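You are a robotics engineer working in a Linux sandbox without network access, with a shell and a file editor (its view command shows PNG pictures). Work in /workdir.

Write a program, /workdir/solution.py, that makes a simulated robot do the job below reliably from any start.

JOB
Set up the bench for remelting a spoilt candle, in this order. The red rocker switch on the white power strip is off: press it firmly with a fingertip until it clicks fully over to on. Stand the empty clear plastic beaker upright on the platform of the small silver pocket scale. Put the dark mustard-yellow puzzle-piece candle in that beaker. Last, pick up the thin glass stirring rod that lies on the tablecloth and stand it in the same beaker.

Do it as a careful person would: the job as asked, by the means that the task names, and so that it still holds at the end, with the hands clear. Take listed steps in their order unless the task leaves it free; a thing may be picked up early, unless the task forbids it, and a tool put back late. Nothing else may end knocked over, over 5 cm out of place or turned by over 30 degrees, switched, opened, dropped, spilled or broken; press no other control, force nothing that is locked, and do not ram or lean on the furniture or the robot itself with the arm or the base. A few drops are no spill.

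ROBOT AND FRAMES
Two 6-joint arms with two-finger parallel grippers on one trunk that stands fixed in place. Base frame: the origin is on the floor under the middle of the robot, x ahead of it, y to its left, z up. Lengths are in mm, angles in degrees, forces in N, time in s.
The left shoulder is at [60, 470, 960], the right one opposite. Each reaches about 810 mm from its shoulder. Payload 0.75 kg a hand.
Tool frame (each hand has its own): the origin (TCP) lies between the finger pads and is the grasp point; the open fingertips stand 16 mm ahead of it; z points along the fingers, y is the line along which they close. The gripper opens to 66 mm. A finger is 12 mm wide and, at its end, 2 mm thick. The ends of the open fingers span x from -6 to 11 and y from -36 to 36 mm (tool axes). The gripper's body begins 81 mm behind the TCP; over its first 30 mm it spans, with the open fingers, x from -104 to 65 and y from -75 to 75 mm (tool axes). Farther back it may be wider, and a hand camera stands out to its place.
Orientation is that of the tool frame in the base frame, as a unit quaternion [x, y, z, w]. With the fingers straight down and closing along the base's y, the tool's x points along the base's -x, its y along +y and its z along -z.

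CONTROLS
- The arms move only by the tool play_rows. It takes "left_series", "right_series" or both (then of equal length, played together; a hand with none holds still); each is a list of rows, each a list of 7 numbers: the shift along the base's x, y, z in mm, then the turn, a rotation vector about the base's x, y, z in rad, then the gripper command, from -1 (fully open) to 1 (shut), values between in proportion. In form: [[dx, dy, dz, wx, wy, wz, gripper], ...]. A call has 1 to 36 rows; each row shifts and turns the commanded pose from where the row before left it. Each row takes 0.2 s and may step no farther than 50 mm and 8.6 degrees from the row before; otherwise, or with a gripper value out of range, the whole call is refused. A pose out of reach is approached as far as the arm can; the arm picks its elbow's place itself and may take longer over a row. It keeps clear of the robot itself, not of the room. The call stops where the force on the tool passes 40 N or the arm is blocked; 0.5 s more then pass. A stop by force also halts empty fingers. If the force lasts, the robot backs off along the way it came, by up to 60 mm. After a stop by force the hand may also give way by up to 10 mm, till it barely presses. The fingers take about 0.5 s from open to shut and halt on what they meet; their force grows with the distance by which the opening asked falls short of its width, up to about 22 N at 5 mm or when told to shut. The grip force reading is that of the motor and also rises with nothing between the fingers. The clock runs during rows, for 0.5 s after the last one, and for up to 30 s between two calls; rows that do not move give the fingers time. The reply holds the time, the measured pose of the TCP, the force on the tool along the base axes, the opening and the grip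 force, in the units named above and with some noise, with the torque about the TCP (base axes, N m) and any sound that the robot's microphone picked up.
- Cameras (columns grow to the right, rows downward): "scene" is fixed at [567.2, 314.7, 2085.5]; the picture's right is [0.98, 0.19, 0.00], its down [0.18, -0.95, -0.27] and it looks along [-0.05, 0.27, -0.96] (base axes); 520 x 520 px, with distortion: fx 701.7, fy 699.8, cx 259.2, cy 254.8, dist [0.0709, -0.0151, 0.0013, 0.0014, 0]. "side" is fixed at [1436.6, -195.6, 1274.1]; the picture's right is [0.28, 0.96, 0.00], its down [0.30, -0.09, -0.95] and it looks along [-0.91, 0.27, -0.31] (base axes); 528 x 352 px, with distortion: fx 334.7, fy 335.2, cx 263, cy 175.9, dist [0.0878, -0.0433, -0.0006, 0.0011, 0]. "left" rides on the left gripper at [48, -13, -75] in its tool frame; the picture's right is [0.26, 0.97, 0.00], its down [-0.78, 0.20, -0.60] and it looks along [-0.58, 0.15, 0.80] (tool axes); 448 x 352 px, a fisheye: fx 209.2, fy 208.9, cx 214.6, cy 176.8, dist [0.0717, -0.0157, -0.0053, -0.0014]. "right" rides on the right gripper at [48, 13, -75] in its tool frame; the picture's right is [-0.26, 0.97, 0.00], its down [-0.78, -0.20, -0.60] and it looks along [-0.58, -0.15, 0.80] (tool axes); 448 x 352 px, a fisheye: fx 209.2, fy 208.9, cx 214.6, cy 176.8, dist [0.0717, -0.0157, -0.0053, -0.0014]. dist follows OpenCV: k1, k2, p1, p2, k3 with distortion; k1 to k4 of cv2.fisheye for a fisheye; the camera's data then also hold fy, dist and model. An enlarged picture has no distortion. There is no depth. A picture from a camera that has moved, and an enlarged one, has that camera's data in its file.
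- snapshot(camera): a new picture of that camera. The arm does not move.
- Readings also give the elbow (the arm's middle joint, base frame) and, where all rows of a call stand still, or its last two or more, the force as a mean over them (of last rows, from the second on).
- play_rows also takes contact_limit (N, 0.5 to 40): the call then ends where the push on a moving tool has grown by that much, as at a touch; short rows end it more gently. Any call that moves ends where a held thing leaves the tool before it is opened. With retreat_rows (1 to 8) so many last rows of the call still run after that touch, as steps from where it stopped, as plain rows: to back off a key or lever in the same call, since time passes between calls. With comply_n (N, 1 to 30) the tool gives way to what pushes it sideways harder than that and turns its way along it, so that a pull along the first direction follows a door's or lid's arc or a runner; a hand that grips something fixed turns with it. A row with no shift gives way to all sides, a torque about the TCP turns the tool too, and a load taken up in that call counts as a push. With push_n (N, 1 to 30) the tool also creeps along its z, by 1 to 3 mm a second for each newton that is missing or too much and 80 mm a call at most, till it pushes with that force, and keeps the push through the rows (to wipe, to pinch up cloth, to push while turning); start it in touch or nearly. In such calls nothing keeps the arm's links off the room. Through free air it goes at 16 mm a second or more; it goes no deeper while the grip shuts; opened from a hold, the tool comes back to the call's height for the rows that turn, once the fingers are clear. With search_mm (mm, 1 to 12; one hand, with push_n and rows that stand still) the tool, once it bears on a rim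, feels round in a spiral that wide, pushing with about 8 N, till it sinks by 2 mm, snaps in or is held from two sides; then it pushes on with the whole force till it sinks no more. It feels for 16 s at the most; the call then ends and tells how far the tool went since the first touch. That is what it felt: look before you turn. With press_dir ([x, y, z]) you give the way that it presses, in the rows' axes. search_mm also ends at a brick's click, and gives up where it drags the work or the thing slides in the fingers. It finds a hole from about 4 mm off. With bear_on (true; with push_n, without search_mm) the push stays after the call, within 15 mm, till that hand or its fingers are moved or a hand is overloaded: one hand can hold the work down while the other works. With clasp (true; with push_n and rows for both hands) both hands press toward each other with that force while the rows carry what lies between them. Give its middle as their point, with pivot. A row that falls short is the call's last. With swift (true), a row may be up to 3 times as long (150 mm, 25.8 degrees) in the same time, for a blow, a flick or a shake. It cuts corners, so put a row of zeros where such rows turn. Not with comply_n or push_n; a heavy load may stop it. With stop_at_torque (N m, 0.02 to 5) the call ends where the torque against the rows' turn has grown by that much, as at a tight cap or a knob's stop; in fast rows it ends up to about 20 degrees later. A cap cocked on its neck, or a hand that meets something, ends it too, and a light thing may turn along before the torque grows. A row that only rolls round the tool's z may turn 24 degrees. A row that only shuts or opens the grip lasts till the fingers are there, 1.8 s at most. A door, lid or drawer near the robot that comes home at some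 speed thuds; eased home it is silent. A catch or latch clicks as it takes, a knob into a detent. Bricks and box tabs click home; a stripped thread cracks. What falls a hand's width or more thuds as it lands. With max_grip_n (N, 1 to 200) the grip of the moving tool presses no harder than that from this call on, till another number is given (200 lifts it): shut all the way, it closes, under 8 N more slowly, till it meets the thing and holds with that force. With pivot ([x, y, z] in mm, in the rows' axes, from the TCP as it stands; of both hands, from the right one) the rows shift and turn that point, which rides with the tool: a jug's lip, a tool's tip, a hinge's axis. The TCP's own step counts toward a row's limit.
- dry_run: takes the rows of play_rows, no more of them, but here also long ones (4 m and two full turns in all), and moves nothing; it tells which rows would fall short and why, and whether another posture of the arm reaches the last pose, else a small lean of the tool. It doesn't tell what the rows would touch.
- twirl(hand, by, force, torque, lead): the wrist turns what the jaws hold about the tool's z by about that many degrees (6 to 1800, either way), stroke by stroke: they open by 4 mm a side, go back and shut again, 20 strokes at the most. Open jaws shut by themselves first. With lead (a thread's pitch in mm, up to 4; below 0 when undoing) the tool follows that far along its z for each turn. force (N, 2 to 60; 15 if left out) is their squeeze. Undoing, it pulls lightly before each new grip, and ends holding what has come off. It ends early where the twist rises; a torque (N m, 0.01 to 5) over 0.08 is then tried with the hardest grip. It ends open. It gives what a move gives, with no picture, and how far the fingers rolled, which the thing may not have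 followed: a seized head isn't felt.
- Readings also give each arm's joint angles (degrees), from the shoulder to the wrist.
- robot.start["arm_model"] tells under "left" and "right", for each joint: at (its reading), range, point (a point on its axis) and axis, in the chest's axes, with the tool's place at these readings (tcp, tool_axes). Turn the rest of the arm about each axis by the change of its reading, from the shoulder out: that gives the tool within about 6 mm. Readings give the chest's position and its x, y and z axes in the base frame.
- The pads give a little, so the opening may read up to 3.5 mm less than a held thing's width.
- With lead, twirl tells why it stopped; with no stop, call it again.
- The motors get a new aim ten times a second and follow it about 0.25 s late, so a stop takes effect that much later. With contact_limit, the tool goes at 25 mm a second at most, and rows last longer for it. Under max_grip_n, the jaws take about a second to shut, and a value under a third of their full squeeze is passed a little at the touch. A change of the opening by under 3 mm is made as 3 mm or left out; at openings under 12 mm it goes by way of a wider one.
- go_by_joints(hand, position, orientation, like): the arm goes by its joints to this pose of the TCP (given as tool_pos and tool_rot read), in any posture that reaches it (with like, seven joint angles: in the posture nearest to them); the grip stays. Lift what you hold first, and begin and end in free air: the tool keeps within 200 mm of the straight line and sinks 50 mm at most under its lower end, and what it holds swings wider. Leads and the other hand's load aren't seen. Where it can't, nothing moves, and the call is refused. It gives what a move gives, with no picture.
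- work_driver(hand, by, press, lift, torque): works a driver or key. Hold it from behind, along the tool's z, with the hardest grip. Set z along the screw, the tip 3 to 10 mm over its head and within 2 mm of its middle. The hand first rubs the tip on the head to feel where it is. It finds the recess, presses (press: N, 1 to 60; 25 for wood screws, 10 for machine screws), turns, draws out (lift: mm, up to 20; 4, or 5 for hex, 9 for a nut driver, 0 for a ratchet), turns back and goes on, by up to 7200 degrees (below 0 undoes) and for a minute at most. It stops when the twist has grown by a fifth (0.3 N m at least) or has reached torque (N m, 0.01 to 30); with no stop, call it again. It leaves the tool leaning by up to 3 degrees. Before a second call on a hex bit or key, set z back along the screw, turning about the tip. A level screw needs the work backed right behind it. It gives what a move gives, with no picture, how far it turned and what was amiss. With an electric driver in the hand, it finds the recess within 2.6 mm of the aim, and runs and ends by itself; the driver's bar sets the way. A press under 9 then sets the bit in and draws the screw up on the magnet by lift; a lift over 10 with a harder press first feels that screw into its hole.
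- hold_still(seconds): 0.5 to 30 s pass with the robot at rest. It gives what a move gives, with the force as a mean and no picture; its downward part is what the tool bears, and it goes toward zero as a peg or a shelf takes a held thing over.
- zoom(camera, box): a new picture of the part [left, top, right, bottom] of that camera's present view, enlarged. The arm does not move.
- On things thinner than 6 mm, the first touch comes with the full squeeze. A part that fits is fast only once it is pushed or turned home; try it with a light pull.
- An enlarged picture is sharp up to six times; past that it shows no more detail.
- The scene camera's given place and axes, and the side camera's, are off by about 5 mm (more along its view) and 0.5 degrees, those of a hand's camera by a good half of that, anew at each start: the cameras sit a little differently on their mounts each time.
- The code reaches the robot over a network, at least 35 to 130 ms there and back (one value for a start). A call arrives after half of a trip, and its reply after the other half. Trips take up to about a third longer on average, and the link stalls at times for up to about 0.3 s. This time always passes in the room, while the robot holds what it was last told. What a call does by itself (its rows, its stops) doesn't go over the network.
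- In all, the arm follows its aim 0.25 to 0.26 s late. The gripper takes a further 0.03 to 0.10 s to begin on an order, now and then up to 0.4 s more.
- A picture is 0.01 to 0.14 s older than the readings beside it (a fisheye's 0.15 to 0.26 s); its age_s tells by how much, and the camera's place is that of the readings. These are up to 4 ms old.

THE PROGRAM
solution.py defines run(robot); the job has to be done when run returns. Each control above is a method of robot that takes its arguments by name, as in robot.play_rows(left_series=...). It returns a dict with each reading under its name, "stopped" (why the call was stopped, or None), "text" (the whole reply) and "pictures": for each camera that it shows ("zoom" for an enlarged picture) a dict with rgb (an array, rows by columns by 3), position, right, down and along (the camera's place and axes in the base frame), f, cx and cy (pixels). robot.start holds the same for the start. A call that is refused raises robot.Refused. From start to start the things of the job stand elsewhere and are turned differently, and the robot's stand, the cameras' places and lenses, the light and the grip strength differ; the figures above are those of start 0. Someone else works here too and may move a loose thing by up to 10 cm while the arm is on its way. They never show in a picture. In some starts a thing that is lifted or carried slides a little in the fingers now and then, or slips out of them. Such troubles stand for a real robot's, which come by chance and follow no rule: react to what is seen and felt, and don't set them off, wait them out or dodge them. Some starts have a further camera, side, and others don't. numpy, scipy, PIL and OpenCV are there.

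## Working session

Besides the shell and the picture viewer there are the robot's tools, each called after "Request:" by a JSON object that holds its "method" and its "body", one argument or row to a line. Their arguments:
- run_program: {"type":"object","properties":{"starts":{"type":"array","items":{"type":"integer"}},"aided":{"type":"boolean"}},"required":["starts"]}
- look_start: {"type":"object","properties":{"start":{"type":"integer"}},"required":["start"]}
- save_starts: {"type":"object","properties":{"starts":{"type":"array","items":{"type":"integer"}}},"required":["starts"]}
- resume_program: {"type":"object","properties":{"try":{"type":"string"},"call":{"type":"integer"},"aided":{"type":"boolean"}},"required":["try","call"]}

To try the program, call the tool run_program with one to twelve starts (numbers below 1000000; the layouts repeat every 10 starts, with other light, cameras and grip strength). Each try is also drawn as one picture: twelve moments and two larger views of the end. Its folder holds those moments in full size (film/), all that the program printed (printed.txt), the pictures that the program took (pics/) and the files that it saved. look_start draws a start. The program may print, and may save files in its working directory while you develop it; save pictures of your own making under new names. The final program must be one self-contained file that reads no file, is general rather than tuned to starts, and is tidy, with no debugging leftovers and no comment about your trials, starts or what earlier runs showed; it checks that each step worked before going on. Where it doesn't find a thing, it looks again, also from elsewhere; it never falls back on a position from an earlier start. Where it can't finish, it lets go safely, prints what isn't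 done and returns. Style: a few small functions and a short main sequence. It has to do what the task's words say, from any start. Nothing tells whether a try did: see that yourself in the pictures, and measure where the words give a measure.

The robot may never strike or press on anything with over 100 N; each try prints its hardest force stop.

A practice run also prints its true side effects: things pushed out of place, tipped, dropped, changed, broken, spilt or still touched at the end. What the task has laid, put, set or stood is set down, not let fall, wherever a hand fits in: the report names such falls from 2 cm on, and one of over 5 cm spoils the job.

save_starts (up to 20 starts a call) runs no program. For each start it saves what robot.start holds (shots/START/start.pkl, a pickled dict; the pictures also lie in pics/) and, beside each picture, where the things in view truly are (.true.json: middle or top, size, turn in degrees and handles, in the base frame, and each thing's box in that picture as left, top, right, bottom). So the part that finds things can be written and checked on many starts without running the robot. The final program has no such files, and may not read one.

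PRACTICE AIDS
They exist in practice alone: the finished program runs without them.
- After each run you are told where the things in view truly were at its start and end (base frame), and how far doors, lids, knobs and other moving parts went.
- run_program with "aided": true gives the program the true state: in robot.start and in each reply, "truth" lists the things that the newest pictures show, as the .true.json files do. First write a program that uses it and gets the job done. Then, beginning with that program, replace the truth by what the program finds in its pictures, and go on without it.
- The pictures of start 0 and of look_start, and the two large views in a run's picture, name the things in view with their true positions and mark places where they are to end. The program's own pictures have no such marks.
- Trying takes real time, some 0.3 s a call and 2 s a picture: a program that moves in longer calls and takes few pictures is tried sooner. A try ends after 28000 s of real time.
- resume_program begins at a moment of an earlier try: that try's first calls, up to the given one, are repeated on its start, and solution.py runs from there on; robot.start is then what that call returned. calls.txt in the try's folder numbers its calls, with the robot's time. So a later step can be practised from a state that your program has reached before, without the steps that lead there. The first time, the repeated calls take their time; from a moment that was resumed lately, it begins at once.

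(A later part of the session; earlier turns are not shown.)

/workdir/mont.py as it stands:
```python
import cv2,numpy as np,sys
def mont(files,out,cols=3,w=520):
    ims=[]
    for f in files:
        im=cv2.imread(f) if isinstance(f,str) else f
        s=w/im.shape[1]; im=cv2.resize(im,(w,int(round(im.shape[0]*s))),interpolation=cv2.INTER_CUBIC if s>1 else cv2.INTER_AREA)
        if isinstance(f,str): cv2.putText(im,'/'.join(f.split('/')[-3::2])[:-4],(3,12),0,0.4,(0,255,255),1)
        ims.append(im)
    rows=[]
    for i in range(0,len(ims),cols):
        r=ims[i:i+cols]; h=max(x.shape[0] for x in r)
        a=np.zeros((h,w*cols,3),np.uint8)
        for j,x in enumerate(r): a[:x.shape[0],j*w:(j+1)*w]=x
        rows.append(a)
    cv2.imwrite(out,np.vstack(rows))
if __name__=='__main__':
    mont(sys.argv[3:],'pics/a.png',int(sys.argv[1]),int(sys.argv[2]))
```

View /workdir/pics/a.png

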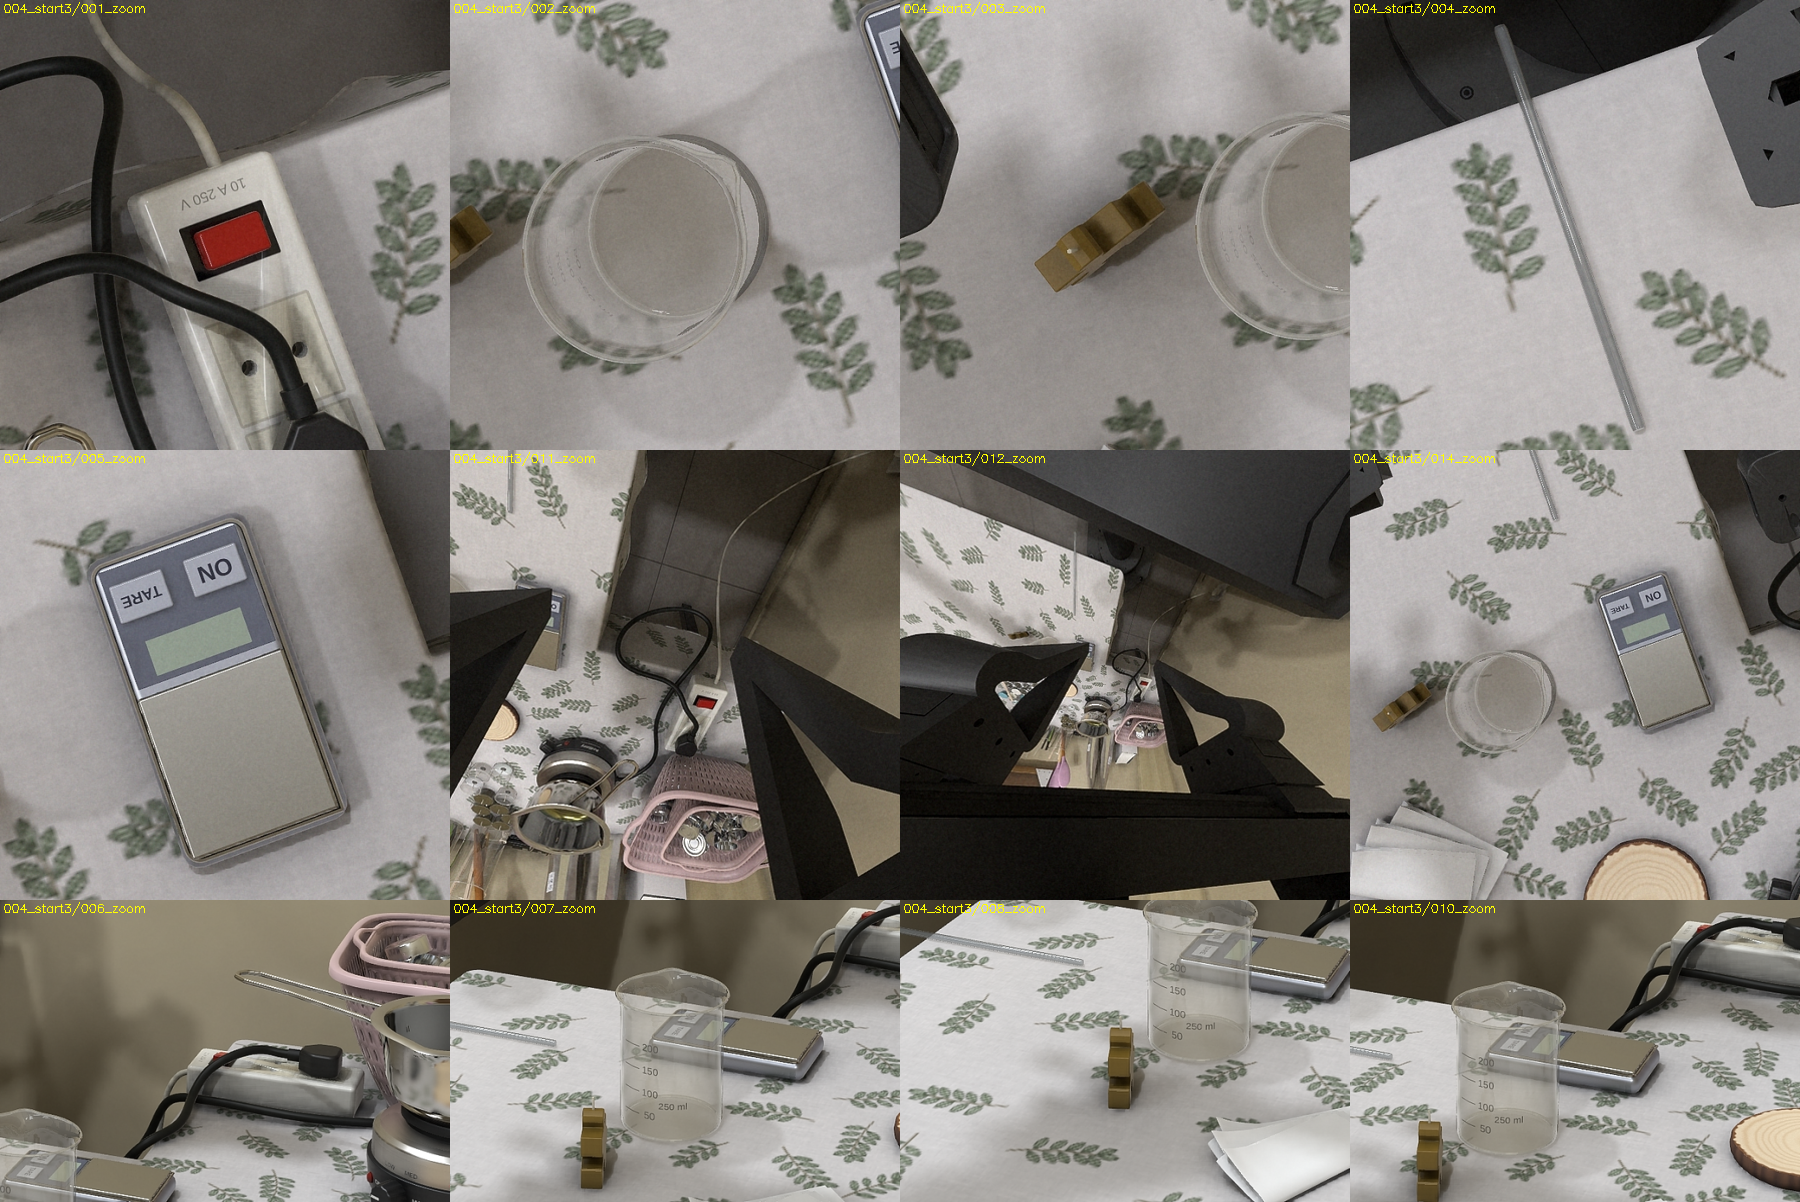

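```bash
cd /workdir; mkdir -p dev; cat > dev/base.py <<'E'
import numpy as np, cv2, pickle, time
from scipy.spatial.transform import Rotation as Rot
np.set_printoptions(precision=1,suppress=True,linewidth=150)
DOWN=np.diag([-1.,1,-1])
def rv(v): return Rot.from_rotvec(v).as_matrix()
def vr(R): return Rot.from_matrix(R).as_rotvec()
def Rz(a): return rv([0,0,np.radians(a)])
def Ry(a): return rv([0,np.radians(a),0])
def Rx(a): return rv([np.radians(a),0,0])
def proj(p,X):
    d=np.array(X,float)-p['position']; return p['cx']+p['f']*(d@p['right'])/(d@p['along']), p['cy']+p['f']*(d@p['down'])/(d@p['along'])
class Arm:
    def __init__(s,robot,n):
        s.robot,s.n=robot,n; s.read(robot.start); s.cp,s.cR=s.p.copy(),s.R.copy(); s.g=-1
    def read(s,r):
        s.r=r; s.p=np.array(r[s.n+'_tool_pos']); s.R=Rot.from_quat(r[s.n+'_tool_rot']).as_matrix(); s.q=np.array(r[s.n+'_joint angles'])
    def go(s,p,R=None,g=None,step=30,rest=0,**k):
        R=s.cR if R is None else R
        if g is not None: s.g=g
        d=np.array(p,float)-s.cp; w=vr(R@s.cR.T)
        n=int(max(1,np.ceil(np.linalg.norm(d)/step),np.ceil(np.degrees(np.linalg.norm(w))/7)))
        rows=[[*(d/n),*(w/n),s.g]]*n+[[0]*6+[s.g]]*rest
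        r=s.robot.play_rows(**{s.n+'_series':[[float(x) for x in row] for row in rows]},**k); s.read(r); s.cp,s.cR=np.array(p,float),R
        print(s.n,'t',r['time'],'cmd',s.cp,'err',s.p-s.cp,np.degrees(vr(s.R@s.cR.T)),'F',r[s.n+'_contact_force'],'w',r[s.n+'_grip_width'],r['stopped'])
        return r
def zoom_at(robot,cam,X,h):
    cx,cy=proj(robot.start['pictures'][cam],X)
    H,W=robot.start['pictures'][cam]['rgb'].shape[:2]
    cx=np.clip(cx,h,W-h);cy=np.clip(cy,h,H-h)
    return robot.zoom(camera=cam,box=[int(cx-h),int(cy-h),int(cx+h),int(cy+h)])['pictures']['zoom']
E
cat dev/base.py - > solution.py <<'E'
def run(robot):
    a=Arm(robot,'right')
    C=robot.start['pictures']['side']['position']
    P=np.array([450,-600,1150.])
    az=np.degrees(np.arctan2(*(C-P)[1::-1]))
    a.go(P,Rz(az)@DOWN,g=1-2*13/66,rest=2)
    zoom_at(robot,'side',P+[0,0,50],45)
    a.go(P,Rz(az+90)@DOWN,rest=2)
    zoom_at(robot,'side',P+[0,0,50],45)
    a.go(P,Rz(az)@DOWN,g=-1,rest=2)
    zoom_at(robot,'side',P+[0,0,50],60)
    a.go([400,-200,950],DOWN)
    for i in range(3): a.go(a.cp)
    for d in ([2,0,0],[2,0,0],[2,0,0],[2,0,0],[-2,0,0],[-2,0,0],[-2,0,0],[-2,0,0],[-2,0,0],[0,0,-2],[0,0,-2],[0,0,-2],[0,0,-2],[0,0,2],[0,0,2],[0,0,2],[0,0,2],[0,0,2],[0,0,2],[0,2,0],[0,2,0],[0,2,0],[0,2,0],[0,-2,0],[0,-2,0],[0,-2,0],[0,-2,0],[0,-2,0]):
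        a.go(a.cp+d)
    a.go(a.cp+[0,0,-50],step=10); a.go(a.cp+[0,0,50],step=10)
    a.go(a.cp+[50,0,0],step=10); a.go(a.cp+[-50,0,0],step=10)
E
```

```text
(no output)
```

Request:
{"method": "run_program", "body": {
  "starts": [3]
}}

```text
start 3: the program ran to its end; ended at 48 s after 42 calls; force stops 0; side effects: none; picture: runs/005_start3/film.png
truly, at the start (base frame, mm): power strip switch middle [519.0, 263.0, 790.0], turned to -12.0 degrees (shut -12.0, open 12.0); plastic beaker middle [474.0, -96.0, 805.0], turned -159.0 degrees; scale platform top [504.0, 20.0, 777.0], turned -90.0 degrees; puzzle piece candle middle [454.0, -178.0, 782.0], turned 109.0 degrees; glass stirring rod middle [275.0, -20.0, 762.0], turned -90.0 degrees; wax beaker top [474.0, -96.0, 764.0], turned -159.0 degrees; scale power key middle [440.0, 34.0, 775.0], slid to -0.0 (shut 0.0, open 2.0); tare key middle [440.0, 6.0, 775.0], slid to -0.0 (shut 0.0, open 2.0); pocket scale middle [480.0, 20.0, 768.0], turned -90.0 degrees; hot plate cord middle [538.0, 207.0, 749.0]; paper tissue middle [573.0, -187.0, 762.0], its own corners [[595.0, -142.0, 760.0], [591.0, -141.0, 761.0], [590.0, -141.0, 761.0], [594.0, -143.0, 762.0]], 29% lying open; paper tissue middle [574.0, -202.0, 765.0], its own corners [[588.0, -154.0, 762.0], [584.0, -153.0, 762.0], [584.0, -154.0, 763.0], [588.0, -155.0, 764.0]], 28% lying open; power strip middle [563.0, 263.0, 774.0], turned -90.0 degrees; paper tissue middle [581.0, -213.0, 767.0], its own corners [[585.0, -164.0, 766.0], [581.0, -164.0, 766.0], [581.0, -164.0, 767.0], [585.0, -164.0, 767.0]], 29% lying open; hot plate plug middle [600.0, 263.0, 790.0], turned -90.0 degrees; empty tealight tin middle [663.0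, 302.0, 847.0], turned -74.0 degrees
truly, at the end (base frame, mm): power strip switch middle [519.0, 263.0, 790.0], turned to -12.0 degrees (shut -12.0, open 12.0); plastic beaker middle [474.0, -96.0, 805.0], turned -159.0 degrees; scale platform top [504.0, 20.0, 777.0], turned -90.0 degrees; puzzle piece candle middle [454.0, -178.0, 782.0], turned 109.0 degrees; glass stirring rod middle [275.0, -20.0, 762.0], turned -90.0 degrees; wax beaker top [474.0, -96.0, 764.0], turned -159.0 degrees; paper tissue middle [574.0, -202.0, 765.0], its own corners [[588.0, -154.0, 762.0], [584.0, -153.0, 762.0], [584.0, -154.0, 763.0], [588.0, -155.0, 764.0]], 28% lying open; paper tissue middle [573.0, -187.0, 762.0], its own corners [[595.0, -142.0, 760.0], [591.0, -141.0, 761.0], [590.0, -141.0, 761.0], [594.0, -143.0, 762.0]], 29% lying open; paper tissue middle [581.0, -213.0, 767.0], its own corners [[585.0, -164.0, 766.0], [581.0, -164.0, 766.0], [581.0, -164.0, 767.0], [585.0, -164.0, 767.0]], 29% lying open; tare key middle [440.0, 6.0, 775.0], slid to -0.0 (shut 0.0, open 2.0); scale power key middle [440.0, 34.0, 775.0], slid to -0.0 (shut 0.0, open 2.0); pocket scale middle [480.0, 20.0, 768.0], turned -90.0 degrees; wicked tealight tin middle [675.0, -167.0, 770.0], turned 126.0 degrees; wicked tealight tin middle [667.0, -281.0, 770.0], turned 4.0 degrees; wicked tealight tin middle [694.0, -203.0, 770.0], turned -57.0 degrees; wicked tealight tin middle [698.0, -243.0, 771.0], turned -157.0 degrees
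truly, parts that move: power strip switch turns from -12 (shut) to 12 (open) degrees: -12 at the start, -12 to -12 on the way, -12 at the end; scale power key slides from 0 (shut) to 2 (open) mm: -0 at the start, -0 to -0 on the way, -0 at the end; tare key slides from 0 (shut) to 2 (open) mm: -0 at the start, -0 to -0 on the way, -0 at the end
-1.7] [ 0.   0.7 -0.1] F [12.1, 7.3, 2.7] w 66.1 None
right t 26.3 cmd [ 398. -200.  948.] err [ 1.3 -0.5 -1.5] [ 0.   0.7 -0.1] F [11.0, 7.4, 3.0] w 66.1 None
right t 27.2 cmd [ 398. -200.  946.] err [ 1.6 -0.2  0.4] [ 0.1  0.5 -0.1] F [9.8, 6.6, 2.8] w 66.1 None
right t 28.0 cmd [ 398. -200.  944.] err [ 1.4 -0.4  1. ] [ 0.2  0.5 -0.1] F [9.4, 6.8, 3.5] w 66.1 None
right t 28.8 cmd [ 398. -200.  942.] err [ 1.1 -0.6  1.7] [ 0.2  0.3 -0.1] F [5.8, 5.1, 2.2] w 66.1 None
right t 29.6 cmd [ 398. -200.  944.] err [ 1.  -0.6 -0.4] [ 0.2  0.3 -0.1] F [7.3, 4.5, 1.7] w 66.1 None
right t 30.5 cmd [ 398. -200.  946.] err [ 0.7 -0.9 -2.4] [ 0.1  0.5 -0.1] F [3.1, 2.0, -1.8] w 66.1 None
right t 31.3 cmd [ 398. -200.  948.] err [ 0.  -1.4 -4.4] [-0.1  0.8 -0.1] F [3.0, 1.9, -3.9] w 66.1 None
right t 32.1 cmd [ 398. -200.  950.] err [-1.2 -2.3 -6.2] [-0.3  1.  -0.1] F [-3.9, -1.9, -6.2] w 66.1 None
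right t 32.9 cmd [ 398. -200.  952.] err [-1.1 -2.5 -6.9] [-0.3  1.1 -0.1] F [-4.6, -3.2, -7.6] w 66.1 None
right t 33.8 cmd [ 398. -200.  954.] err [-1.5 -2.8 -7.8] [-0.5  1.3 -0.1] F [-2.6, -1.3, -7.9] w 66.1 None
right t 34.6 cmd [ 398. -198.  954.] err [-1.  -3.1 -5.7] [-0.2  1.1 -0.1] F [-4.0, -4.5, -8.0] w 66.1 None
right t 35.4 cmd [ 398. -196.  954.] err [ 0.  -3.1 -3. ] [-0.1  0.8 -0.1] F [-5.7, -6.4, -6.1] w 66.1 None
right t 36.2 cmd [ 398. -194.  954.] err [-0.5 -2.6 -1.6] [ 0.   0.7 -0.1] F [-7.3, -6.6, -6.0] w 66.1 None
right t 37.0 cmd [ 398. -192.  954.] err [-0.3 -2.6  0.2] [ 0.2  0.5 -0.1] F [-9.2, -8.3, -4.5] w 66.1 None
right t 37.9 cmd [ 398. -194.  954.] err [ 0.3 -0.3  1.2] [ 0.3  0.3 -0.1] F [-1.9, -1.4, -0.2] w 66.1 None
right t 38.7 cmd [ 398. -196.  954.] err [0.4 0.6 0.3] [ 0.2  0.5 -0.1] F [8.0, 7.5, 3.3] w 66.1 None
right t 39.5 cmd [ 398. -198.  954.] err [ 0.7  1.1 -0.5] [ 0.1  0.6 -0.1] F [8.7, 7.7, 3.5] w 66.1 None
right t 40.3 cmd [ 398. -200.  954.] err [ 0.6  0.4 -2.7] [ 0.   0.8 -0.1] F [9.8, 9.2, 2.8] w 66.1 None
right t 41.1 cmd [ 398. -202.  954.] err [-0.1  1.1 -4.5] [-0.2  1.  -0.1] F [11.9, 10.3, 2.2] w 66.1 None
right t 42.8 cmd [ 398. -202.  904.] err [0.4 0.2 9.7] [ 0.8 -0.5 -0.1] F [2.0, 1.4, 5.9] w 66.1 None
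right t 44.4 cmd [ 398. -202.  954.] err [ -1.9  -1.6 -11.5] [-0.7  1.6 -0.1] F [0.2, 0.2, -7.8] w 66.1 None
right t 46.0 cmd [ 448. -202.  954.] err [-2.3 -0.8  3.7] [0.5 0.  0. ] F [-15.7, -10.6, -4.2] w 66.1 None
right t 47.6 cmd [ 398. -202.  954.] err [ 2.1 -0.9 -7.6] [-0.6  1.3  0. ] F [15.0, 10.6, 1.6] w 66.1 None
```

```bash
cd /workdir; head -18 runs/005_start3/printed.txt; ls runs/005_start3/pics | grep zoom.png; python3 mont.py 2 800 runs/005_start3/pics/*_zoom.png;  cat runs/005_start3/pics/002_zoom.json
```

```text
right t 4.4 cmd [ 450. -600. 1150.] err [1.6 0.5 4. ] [ 0.3 -0.1  0.2] F [-19.0, 7.5, -15.8] w 13.3 None
right t 8.2 cmd [ 450. -600. 1150.] err [ 0.4 -0.6  4.4] [ 1.3  1.1 -0.1] F [-9.5, 4.1, -4.8] w 13.3 None
right t 11.9 cmd [ 450. -600. 1150.] err [ 5.7 -2.5 -3. ] [0.8 0.5 0.2] F [17.4, -6.3, 12.4] w 66.1 None
right t 15.6 cmd [ 400. -200.  950.] err [-1.3 -4.2  6.5] [ 0.3  0.3 -0.1] F [-11.9, -9.2, -1.8] w 66.1 None
right t 16.5 cmd [ 400. -200.  950.] err [-1.  -3.4  6.2] [ 0.3  0.2 -0.1] F [-10.2, -8.4, -1.0] w 66.1 None
right t 17.3 cmd [ 400. -200.  950.] err [-0.9 -3.2  6.3] [ 0.5  0.2 -0.1] F [-9.5, -8.5, -1.1] w 66.1 None
right t 18.1 cmd [ 400. -200.  950.] err [-0.8 -3.1  6.3] [ 0.5  0.2 -0.1] F [-9.1, -7.7, -1.4] w 66.1 None
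right t 18.9 cmd [ 402. -200.  950.] err [-2.6 -2.8  5.4] [ 0.2  0.3 -0.1] F [-12.7, -8.7, -1.2] w 66.1 None
right t 19.8 cmd [ 404. -200.  950.] err [-1.7 -1.9  5.1] [ 0.3  0.1 -0.1] F [-13.1, -10.0, -2.6] w 66.1 None
right t 20.6 cmd [ 406. -200.  950.] err [-1.9 -1.2  5. ] [ 0.5  0.1 -0.1] F [-13.8, -8.7, -3.3] w 66.1 None
right t 21.4 cmd [ 408. -200.  950.] err [-1.6 -1.5  5.1] [ 0.5  0.  -0.1] F [-13.6, -8.8, -3.3] w 66.1 None
right t 22.2 cmd [ 406. -200.  950.] err [ 0.7 -1.5  5.4] [ 0.5  0.  -0.1] F [-6.0, -3.5, -0.5] w 66.1 None
right t 23.1 cmd [ 404. -200.  950.] err [ 1.9 -0.5  5.3] [ 0.5  0.  -0.1] F [5.1, 2.5, 4.3] w 66.1 None
right t 23.9 cmd [ 402. -200.  950.] err [ 2.4 -1.   3.2] [ 0.3  0.2 -0.1] F [7.7, 5.4, 4.9] w 66.1 None
right t 24.7 cmd [ 400. -200.  950.] err [ 2.  -0.6  0.8] [ 0.2  0.5 -0.1] F [8.5, 6.0, 4.0] w 66.1 None
right t 25.5 cmd [ 398. -200.  950.] err [ 1.7 -0.8 -1.7] [ 0.   0.7 -0.1] F [12.1, 7.3, 2.7] w 66.1 None
right t 26.3 cmd [ 398. -200.  948.] err [ 1.3 -0.5 -1.5] [ 0.   0.7 -0.1] F [11.0, 7.4, 3.0] w 66.1 None
right t 27.2 cmd [ 398. -200.  946.] err [ 1.6 -0.2  0.4] [ 0.1  0.5 -0.1] F [9.8, 6.6, 2.8] w 66.1 None
002_zoom.png
005_zoom.png
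007_zoom.png
{"position": [801.4, -974.6, 1243.2], "right": [0.9213, 0.3889, 0.0], "down": [0.1066, -0.2525, -0.9617], "along": [-0.374, 0.886, -0.274], "f": 1846.0, "cx": 946.3, "cy": 525.2, "age_s": 0.029}
```

View /workdir/pics/a.png

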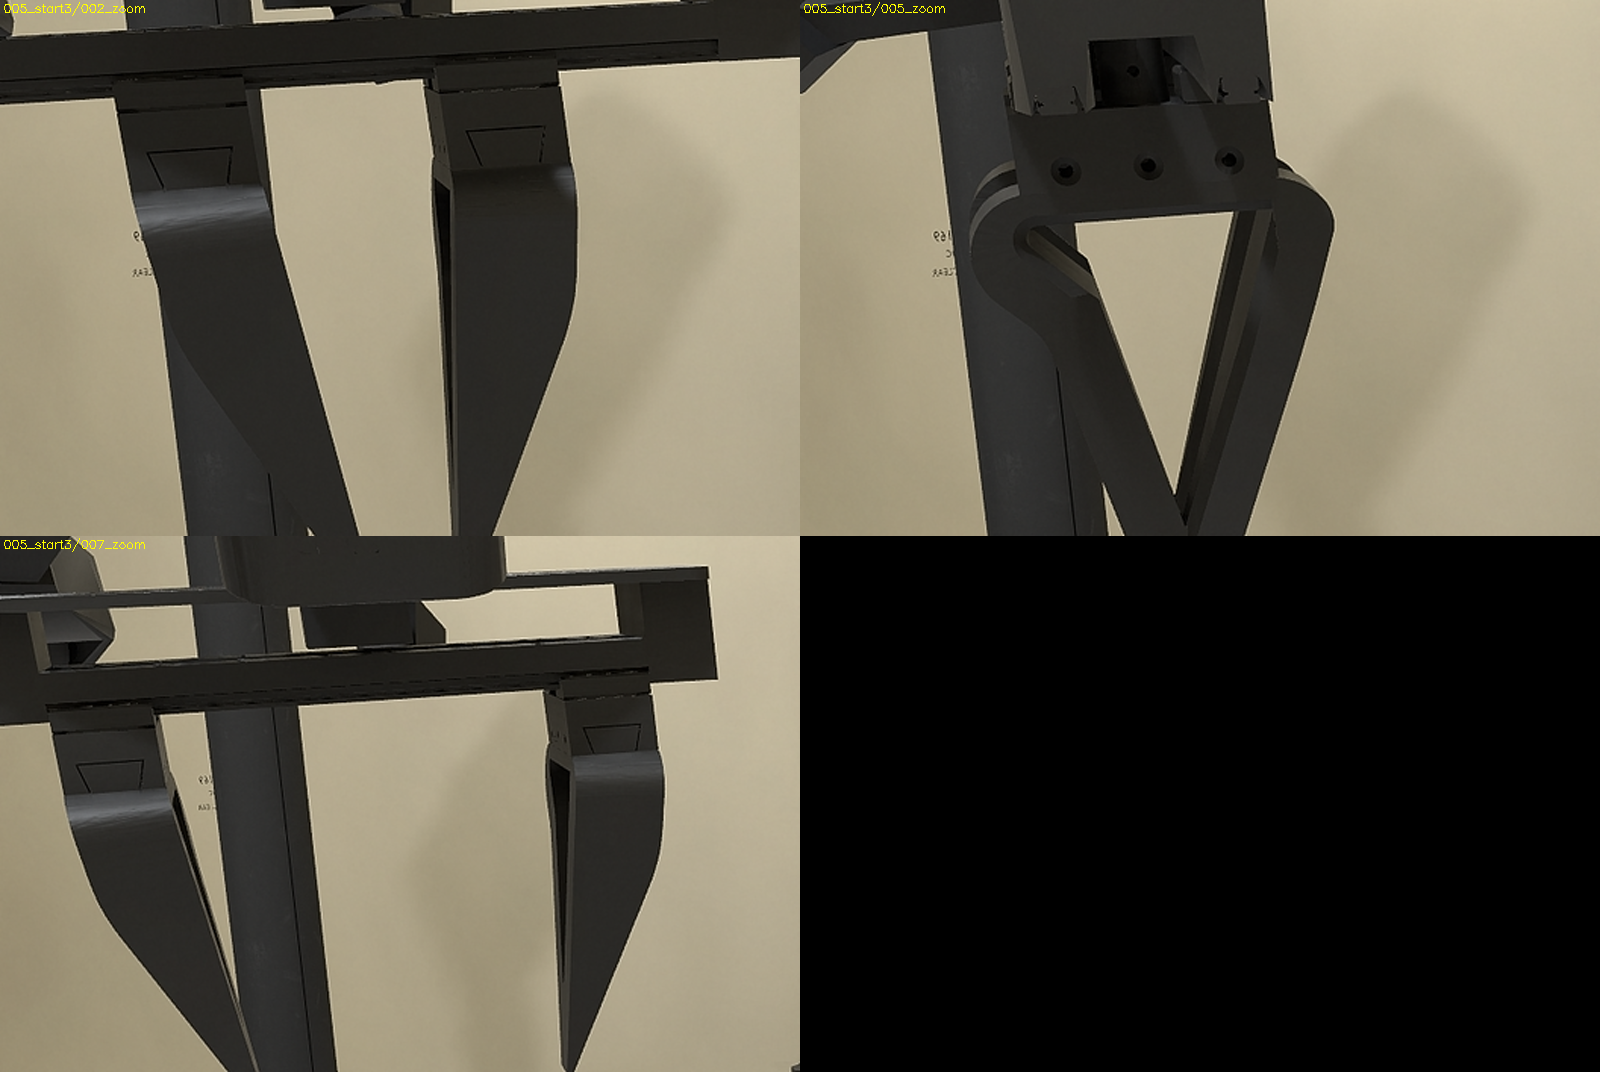

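```bash
cd /workdir; cat dev/base.py - > solution.py <<'E'
def run(robot):
    log=[]
    A={n:Arm(robot,n) for n in('left','right')}
    a=A['right']
    C=robot.start['pictures']['side']['position']
    P=np.array([450,-600,1170.])
    az=np.degrees(np.arctan2(*(C-P)[1::-1]))
    fz=[]
    if abs(robot.start['left_tool_pos'][0]-329.2)<1:
        for d,g in ((0,1-2*13/66),(90,1),(0,1)):
            r=a.go(P,Rz(az+d)@Ry(0)@DOWN,g=g,rest=2)
            fz.append((r,zoom_at(robot,'side',P+[0,0,35],62)))
    for n,sg in(('left',1),('right',-1)):
        A[n].go([270,sg*400,1090],DOWN,g=-1,rest=1)
    T={x['name']:x for x in robot.start['truth']}
    S=np.array(T['scale platform']['top'])
    scene=robot.snapshot(camera='scene')['pictures']['scene']
    tiles=[]
    c=proj(scene,S+[-50,0,-17])
    for dx in(-85,85):
        for dy in(-85,85):
            x,y=np.clip(c[0]+dx,90,430),np.clip(c[1]+dy,90,430)
            tiles.append(robot.zoom(camera='scene',box=[int(x-90),int(y-90),int(x+90),int(y+90)])['pictures']['zoom'])
    rng=np.random.default_rng(0)
    for n,sg in(('left',1),('right',-1)):
        a=A[n]; sh=np.array([60,sg*470,960.])
        for name in ('power strip switch','plastic beaker','pocket scale','puzzle piece candle','glass stirring rod'):
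            X=np.array(T[name]['centre']); v=(X-sh)[:2]; d=np.linalg.norm(v); az=np.degrees(np.arctan2(v[1],v[0]))
            if d>700: continue
            tilt=np.degrees(np.arcsin(np.clip((d-570)/200,0,0.7)))
            for h,roll in((930,0),(890,0),(900,30),(900,-60)):
                if name=='glass stirring rod': X[0]=max(X[0],330)
                R=Rz(az)@Ry(-tilt)@Rz(roll)@DOWN
                r=a.go([X[0],X[1],h],R,rest=1)
                s=robot.snapshot(camera=n)
                log.append(dict(n=n,name=name,cp=a.cp,cR=a.cR,r={k:v for k,v in r.items() if k!='truth'},pic=s['pictures'][n]))
            a.go(a.cp+[0,0,40])
        a.go([270,sg*400,1090],DOWN,g=-1,rest=1)
    pickle.dump(dict(start=robot.start,fz=fz,scene=scene,tiles=tiles,log=log),open('data.pkl','wb'))
E
```

```text
(no output)
```

Request:
{"method": "run_program", "body": {
  "starts": [3,6,0],
  "aided": true
}}

```text
start 3: the program ran to its end; ended at 103 s after 78 calls; force stops 0; side effects: none; picture: runs/006_start3/film.png
truly, at the start (base frame, mm): power strip switch middle [519.0, 263.0, 790.0], turned to -12.0 degrees (shut -12.0, open 12.0); plastic beaker middle [474.0, -96.0, 805.0], turned -159.0 degrees; scale platform top [504.0, 20.0, 777.0], turned -90.0 degrees; puzzle piece candle middle [454.0, -178.0, 782.0], turned 109.0 degrees; glass stirring rod middle [275.0, -20.0, 762.0], turned -90.0 degrees; wax beaker top [474.0, -96.0, 764.0], turned -159.0 degrees; scale power key middle [440.0, 34.0, 775.0], slid to -0.0 (shut 0.0, open 2.0); tare key middle [440.0, 6.0, 775.0], slid to -0.0 (shut 0.0, open 2.0); pocket scale middle [480.0, 20.0, 768.0], turned -90.0 degrees; hot plate cord middle [538.0, 207.0, 749.0]; paper tissue middle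 [573.0, -187.0, 762.0], its own corners [[595.0, -142.0, 760.0], [591.0, -141.0, 761.0], [590.0, -141.0, 761.0], [594.0, -143.0, 762.0]], 29% lying open; paper tissue middle [574.0, -202.0, 765.0], its own corners [[588.0, -154.0, 762.0], [584.0, -153.0, 762.0], [584.0, -154.0, 763.0], [588.0, -155.0, 764.0]], 28% lying open; power strip middle [563.0, 263.0, 774.0], turned -90.0 degrees; paper tissue middle [581.0, -213.0, 767.0], its own corners [[585.0, -164.0, 766.0], [581.0, -164.0, 766.0], [581.0, -164.0, 767.0], [585.0, -164.0, 767.0]], 29% lying open; hot plate plug middle [600.0, 263.0, 790.0], turned -90.0 degrees; empty tealight tin middle [663.0, 302.0, 847.0], turned -74.0 degrees
truly, at the end (base frame, mm): power strip switch middle [519.0, 263.0, 790.0], turned to -12.0 degrees (shut -12.0, open 12.0); plastic beaker middle [474.0, -96.0, 805.0], turned -159.0 degrees; scale platform top [504.0, 20.0, 777.0], turned -90.0 degrees; puzzle piece candle middle [454.0, -178.0, 782.0], turned 109.0 degrees; glass stirring rod middle [275.0, -20.0, 762.0], turned -90.0 degrees; wax beaker top [474.0, -96.0, 764.0], turned -159.0 degrees; empty tealight tin middle [649.0, 378.0, 870.0], turned -107.0 degrees
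truly, parts that move: power strip switch turns from -12 (shut) to 12 (open) degrees: -12 at the start, -12 to -12 on the way, -12 at the end; scale power key slides from 0 (shut) to 2 (open) mm: -0 at the start, -0 to -0 on the way, -0 at the end; tare key slides from 0 (shut) to 2 (open) mm: -0 at the start, -0 to -0 on the way, -0 at the end; heat dial turns from 0 (shut) to 180 (open) degrees: 0 at the start, 0 to 0 on the way, 0 at the end
0.] err [-1.3  1.1 -0.3] [1.1 2.  0.4] F [-7.4, 12.5, -1.9] w 66.1 None
left t 50.0 cmd [330. -20. 940.] err [-2.1  2.5 -6.6] [1.6 2.2 0.2] F [-12.7, 21.1, -8.6] w 66.1 None
left t 54.7 cmd [ 270.  400. 1090.] err [ 2.4 -4.   5.5] [-0.6  0.3 -0.3] F [8.9, -3.8, 3.8] w 66.1 None
right t 58.5 cmd [474. -96. 930.] err [-0.8 -3.2  0.5] [ 0.3  0.8 -0.3] F [-20.8, -19.2, -5.1] w 65.8 None
right t 59.8 cmd [474. -96. 890.] err [ 0.7 -1.6  5.1] [ 0.5  0.6 -0.3] F [4.7, 2.3, 5.3] w 65.8 None
right t 61.8 cmd [474. -96. 900.] err [-0.8 -2.3 -0.8] [ 0.1  1.4 -0.1] F [-15.2, -12.9, -2.8] w 65.8 None
right t 65.3 cmd [474. -96. 900.] err [ 0.3 -3.1 -8.2] [-0.4  0.4  0.4] F [5.5, 3.4, -0.3] w 65.8 None
right t 66.5 cmd [474. -96. 940.] err [ -2.7  -2.7 -18.6] [-1.1  1.2  0.4] F [-4.1, -4.8, -7.2] w 65.8 None
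right t 69.5 cmd [480.  20. 930.] err [-0.8 -4.4 -1.8] [-0.1  1.   0.2] F [-17.7, -21.2, -3.8] w 65.8 None
right t 70.8 cmd [480.  20. 890.] err [ 0.  -3.5  3.8] [0.3 0.6 0.2] F [4.2, 3.9, 5.7] w 65.8 None
right t 72.8 cmd [480.  20. 900.] err [-0.9 -2.8 -2.2] [-0.3  1.4  0.5] F [-19.2, -23.5, -2.4] w 65.8 None
right t 76.3 cmd [480.  20. 900.] err [ -0.6  -4.5 -13.8] [-1.   0.4  0.3] F [13.0, 14.5, 0.9] w 65.8 None
right t 77.4 cmd [480.  20. 940.] err [ -1.6  -3.  -22.4] [-1.4  0.8  0.3] F [-7.2, -8.7, -7.0] w 65.8 None
right t 79.8 cmd [ 454. -178.  930.] err [ -1.    0.7 -13.1] [ 0.1  2.  -0.1] F [17.1, 13.5, -1.4] w 65.8 None
right t 81.2 cmd [ 454. -178.  890.] err [-0.4 -1.5  4. ] [1.1 0.5 0.1] F [5.0, 2.9, 4.4] w 65.8 None
right t 83.1 cmd [ 454. -178.  900.] err [-2.3 -3.1 -0.3] [0.3 1.4 0. ] F [-14.0, -9.7, -3.2] w 65.8 None
right t 86.7 cmd [ 454. -178.  900.] err [ 0.  -2.9 -2.4] [-0.4  0.1  0.3] F [-2.6, -3.3, -2.5] w 65.8 None
right t 87.8 cmd [ 454. -178.  940.] err [ -2.2  -3.2 -17.4] [-1.2  1.5  0.1] F [-0.3, 0.7, -7.5] w 65.8 None
right t 91.3 cmd [330. -20. 930.] err [ 1.4 -4.3  3.3] [ 0.2  0.9 -0.3] F [-10.5, -14.5, -1.7] w 65.8 None
right t 92.7 cmd [330. -20. 890.] err [ 2.2 -2.9  6.4] [ 0.7  0.7 -0. ] F [2.5, 3.2, 5.8] w 65.8 None
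right t 94.6 cmd [330. -20. 900.] err [ 1.1 -4.2  1.4] [-0.2  1.3 -0.2] F [-12.0, -19.0, -3.5] w 65.8 None
right t 98.2 cmd [330. -20. 900.] err [ 0.2 -2.3 -4.6] [-0.1  0.2  0.5] F [1.2, 2.3, 0.8] w 65.8 None
right t 99.3 cmd [330. -20. 940.] err [ -0.3  -3.5 -20.7] [-1.5  1.1  0.5] F [0.0, -1.4, -7.4] w 65.8 None
right t 102.9 cmd [ 270. -400. 1090.] err [ 1.2 -0.1  0.7] [0.3 0.6 0.5] F [6.3, 3.7, -0.9] w 65.8 None

start 6: the program ran to its end; ended at 100 s after 81 calls; force stops 3, the hardest at 40 N; side effects: none; picture: runs/006_start6/film.png
truly, at the start (base frame, mm): power strip switch middle [569.0, 413.0, 790.0], turned to -12.0 degrees (shut -12.0, open 12.0); plastic beaker middle [429.0, 30.0, 805.0], turned -148.0 degrees; scale platform top [554.0, 170.0, 777.0], turned -90.0 degrees; puzzle piece candle middle [407.0, -51.0, 782.0], turned -165.0 degrees; glass stirring rod middle [325.0, 130.0, 762.0], turned -90.0 degrees; wax beaker top [429.0, 30.0, 764.0], turned -148.0 degrees; scale power key middle [490.0, 184.0, 775.0], slid to -0.0 (shut 0.0, open 2.0); tare key middle [490.0, 156.0, 775.0], slid to -0.0 (shut 0.0, open 2.0); pocket scale middle [530.0, 170.0, 768.0], turned -90.0 degrees; hot plate cord middle [588.0, 357.0, 749.0]; power strip middle [613.0, 413.0, 774.0], turned -90.0 degrees; hot plate plug middle [650.0, 413.0, 790.0], turned -90.0 degrees; paper tissue middle [623.0, -37.0, 762.0], its own corners [[645.0, 8.0, 760.0], [641.0, 9.0, 761.0], [640.0, 9.0, 761.0], [644.0, 7.0, 762.0]], 29% lying open; paper tissue middle [624.0, -52.0, 765.0], its own corners [[638.0, -4.0, 762.0], [634.0, -4.0, 762.0], [634.0, -4.0, 763.0], [638.0, -5.0, 764.0]], 28% lying open; paper tissue middle [631.0, -64.0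, 767.0], its own corners [[635.0, -14.0, 766.0], [631.0, -14.0, 766.0], [631.0, -14.0, 767.0], [635.0, -15.0, 767.0]], 29% lying open
truly, at the end (base frame, mm): power strip switch middle [569.0, 413.0, 790.0], turned to -12.0 degrees (shut -12.0, open 12.0); plastic beaker middle [465.0, 9.0, 805.0], turned -174.0 degrees; scale platform top [554.0, 170.0, 777.0], turned -90.0 degrees; puzzle piece candle middle [407.0, -51.0, 782.0], turned -165.0 degrees; glass stirring rod middle [325.0, 130.0, 762.0], turned -90.0 degrees; wax beaker top [465.0, 9.0, 764.0], turned -174.0 degrees; scale power key middle [490.0, 184.0, 775.0], slid to -0.0 (shut 0.0, open 2.0); power strip middle [613.0, 413.0, 774.0], turned -90.0 degrees
truly, parts that move: power strip switch turns from -12 (shut) to 12 (open) degrees: -12 at the start, -12 to -12 on the way, -12 at the end; scale power key slides from 0 (shut) to 2 (open) mm: -0 at the start, -0 to -0 on the way, -0 at the end; tare key slides from 0 (shut) to 2 (open) mm: -0 at the start, -0 to -0 on the way, -0 at the end; heat dial turns from 0 (shut) to 180 (open) degrees: 0 at the start, 0 to 0 on the way, 0 at the end
, -29.0, -3.0] w 66.0 None
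left t 46.9 cmd [407. -51. 940.] err [ -5.4  48.2 -66.7] [ 32.5 -13.5 -92.5] F [-1.8, 2.8, -8.8] w 66.0 None
left t 49.7 cmd [330. 130. 930.] err [ -3.9  42.8 -46.7] [  2.4  19.5 -97.2] F [11.8, -13.9, -4.8] w 66.0 None
left t 51.0 cmd [330. 130. 890.] err [ -2.8  41.9 -30.6] [  2.3  17.5 -97.3] F [2.0, -3.3, 5.7] w 66.0 None
left t 52.8 cmd [330. 130. 900.] err [ -3.8  43.3 -40.7] [ -6.3  17.4 -97.2] F [6.1, -8.3, -1.3] w 66.0 None
left t 56.3 cmd [330. 130. 900.] err [ -4.  45. -46.] [ 16.2   9.2 -96.6] F [11.0, -14.5, -4.5] w 66.0 None
left t 57.4 cmd [330. 130. 940.] err [ -5.9  47.1 -51. ] [ 16.3   9.7 -96.7] F [-1.0, 2.0, -10.3] w 66.0 None
left t 61.6 cmd [ 270.  400. 1090.] err [ -1.8  42.1 -40.5] [-13.2  14.2 -97.3] F [5.1, -1.3, -6.2] w 66.0 None
right t 65.8 cmd [429.  30. 930.] err [-0.1 -4.6  0.6] [ 0.1  1.4 -0.5] F [-18.3, -25.9, -5.4] w 66.0 None
right t 67.2 cmd [429.  30. 890.] err [-0.7 -4.8 -4.4] [-0.4  1.6 -0.6] F [6.6, 8.2, 4.0] w 66.0 None
right t 69.1 cmd [429.  30. 900.] err [-0.9 -4.1 -1. ] [-0.5  1.9 -0.3] F [-18.5, -24.2, -3.6] w 66.0 None
right t 72.6 cmd [429.  30. 900.] err [ -1.4  -5.5 -17.9] [-1.2  1.3 -0.3] F [-7.3, -10.0, -5.6] w 66.0 None
right t 73.7 cmd [429.  30. 940.] err [ -1.4  -3.6 -13.2] [-0.8  1.  -0.3] F [-9.8, -13.8, -5.8] w 66.0 None
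right t 76.3 cmd [407. -51. 930.] err [ -1.3  -0.7 -17.9] [-1.   2.3 -0.5] F [15.1, 19.1, -1.3] w 66.0 None
right t 77.8 cmd [407. -51. 890.] err [ -3.5  -3.8 -11.2] [-0.8  2.3 -0.5] F [12.6, 13.9, 1.2] w 66.0 None
right t 79.7 cmd [407. -51. 900.] err [-2.3 -3.5 -8.8] [-1.1  2.4 -0.5] F [-9.5, -11.1, -4.5] w 66.0 None
right t 83.2 cmd [407. -51. 900.] err [ -2.   -4.7 -17.9] [-1.2  1.4 -0.2] F [17.7, 21.4, -0.5] w 66.0 None
right t 84.3 cmd [407. -51. 940.] err [ -1.3  -3.7 -22.9] [-1.4  1.6 -0.2] F [-0.7, -0.7, -8.3] w 66.0 None
right t 87.5 cmd [330. 130. 930.] err [ 0.  -6.7 -2.1] [-0.6  1.4 -0.4] F [-12.1, -26.7, -3.0] w 66.0 None
right t 88.8 cmd [330. 130. 890.] err [ 0.9 -4.   3. ] [ 0.2  1.2 -0.2] F [1.9, 5.1, 6.4] w 66.0 None
right t 90.7 cmd [330. 130. 900.] err [ 0.1 -4.1 -3.7] [-0.7  1.5 -0. ] F [-8.6, -20.3, -2.4] w 66.0 None
right t 94.2 cmd [330. 130. 900.] err [  0.   -4.7 -14.8] [-1.   0.8  0. ] F [-6.0, -14.4, -5.3] w 66.0 None
right t 95.3 cmd [330. 130. 940.] err [  0.4  -4.1 -14.5] [-1.   0.9 -0.1] F [-6.3, -16.7, -5.0] w 66.0 None
right t 99.9 cmd [ 270. -400. 1090.] err [0.2 2.5 4.6] [ 1.   0.6 -0.2] F [7.7, 5.0, 3.2] w 66.0 None

start 0: the program crashed; ended at 28 s after 25 calls; force stops 0; side effects: none; picture: runs/006_start0/film.png
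truly, at the start (base frame, mm): power strip switch middle [464.0, 836.0, 790.0], turned to -12.0 degrees (shut -12.0, open 12.0); plastic beaker middle [734.0, 498.0, 805.0], turned -144.0 degrees; scale platform top [625.0, 653.0, 777.0], turned -45.0 degrees; puzzle piece candle middle [616.0, 418.0, 782.0], turned 100.0 degrees; glass stirring rod middle [491.0, 463.0, 762.0], turned -45.0 degrees; wax beaker top [734.0, 498.0, 764.0], turned -144.0 degrees
truly, at the end (base frame, mm): power strip switch middle [464.0, 836.0, 790.0], turned to -12.0 degrees (shut -12.0, open 12.0); plastic beaker middle [734.0, 498.0, 805.0], turned -144.0 degrees; scale platform top [625.0, 653.0, 777.0], turned -45.0 degrees; puzzle piece candle middle [616.0, 418.0, 782.0], turned 100.0 degrees; glass stirring rod middle [491.0, 463.0, 762.0], turned -45.0 degrees; wax beaker top [734.0, 498.0, 764.0], turned -144.0 degrees; paper tissue middle [820.0, 556.0, 762.0], its own corners [[804.0, 603.0, 760.0], [800.0, 601.0, 761.0], [800.0, 601.0, 761.0], [804.0, 602.0, 762.0]], 29% lying open; paper tissue middle [832.0, 546.0, 765.0], its own corners [[808.0, 590.0, 762.0], [804.0, 587.0, 762.0], [804.0, 587.0, 763.0], [808.0, 589.0, 764.0]], 28% lying open; paper tissue middle [845.0, 543.0, 767.0], its own corners [[812.0, 581.0, 766.0], [809.0, 578.0, 766.0], [810.0, 578.0, 767.0], [813.0, 580.0, 767.0]], 29% lying open; tare key middle [590.0, 598.0, 775.0], slid to -0.0 (shut 0.0, open 2.0); pocket scale middle [608.0, 636.0, 768.0], turned -45.0 degrees; scale power key middle [570.0, 618.0, 775.0], slid to -0.0 (shut 0.0, open 2.0); wicked tealight tin middle [879.0, 642.0, 770.0], turned 171.0 degrees; wicked tealight tin middle [953.0, 556.0, 770.0], turned 49.0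 degrees; wicked tealight tin middle [917.0, 630.0, 770.0], turned -12.0 degrees; wood slice coaster middle [788.0, 716.0, 765.0], turned -5.0 degrees
truly, parts that move: power strip switch turns from -12 (shut) to 12 (open) degrees: -12 at the start, -12 to -12 on the way, -12 at the end; tare key slides from 0 (shut) to 2 (open) mm: -0 at the start, -0 to -0 on the way, -0 at the end; scale power key slides from 0 (shut) to 2 (open) mm: -0 at the start, -0 to -0 on the way, -0 at the end
left t 1.2 cmd [ 270.  400. 1090.] err [-0.8 -0.9 -0.5] [0.1 0.3 0. ] F [-1.1, -0.7, -1.0] w 65.9 None
right t 3.2 cmd [ 270. -400. 1090.] err [ 2.8 -0.7 -0.3] [-0.3  0.1  0. ] F [10.8, 1.8, 4.1] w 65.9 None
left t 8.0 cmd [464. 836. 930.] err [-0.4 -3.1 -3.7] [-0.4  0.2 -0.3] F [-6.7, -6.7, -0.2] w 65.9 None
left t 9.4 cmd [464. 836. 890.] err [ 0.  -2.4  0.8] [-0.1 -0.1 -0.3] F [1.8, 1.0, 6.4] w 65.9 None
left t 11.3 cmd [464. 836. 900.] err [-2.1 -2.4 -9. ] [-0.4  0.6 -0.3] F [-17.0, -14.6, -4.6] w 65.9 None
left t 14.9 cmd [464. 836. 900.] err [-1.6 -3.3 -5.1] [-1.1  0.3 -0. ] F [-3.3, -3.9, 0.5] w 65.9 None
left t 16.0 cmd [464. 836. 940.] err [ -2.2  -3.6 -16.5] [-1.8  1.1 -0. ] F [-11.4, -10.8, -6.4] w 65.9 None
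left t 19.8 cmd [734. 498. 930.] err [-5.4  1.1 -6.4] [-0.2  0.8 -0.3] F [-32.0, -0.4, -4.8] w 65.9 None
left t 21.1 cmd [734. 498. 890.] err [-2.8  0.9 -0.5] [-0.3  0.3 -0.2] F [6.4, 0.5, 7.5] w 65.9 None
left t 23.0 cmd [734. 498. 900.] err [ -3.5   1.  -11.8] [0.2 1.  0.1] F [-1.3, -0.4, 3.0] w 65.9 None
left t 26.5 cmd [734. 498. 900.] err [-2.7 -1.9 -8.8] [-0.6  1.1 -0.3] F [-2.0, -0.6, 3.0] w 65.9 None
left t 27.6 cmd [734. 498. 940.] err [ -1.2  -1.4 -10. ] [-0.6  1.1 -0.4] F [-32.6, -1.8, -4.5] w 65.9 None
Traceback (most recent call last):
  File "solution.py", line 58, in run
    X=np.array(T[name]['centre']); v=(X-sh)[:2]; d=np.linalg.norm(v); az=np.degrees(np.arctan2(v[1],v[0]))
               ~^^^^^^
KeyError: 'pocket scale'
```

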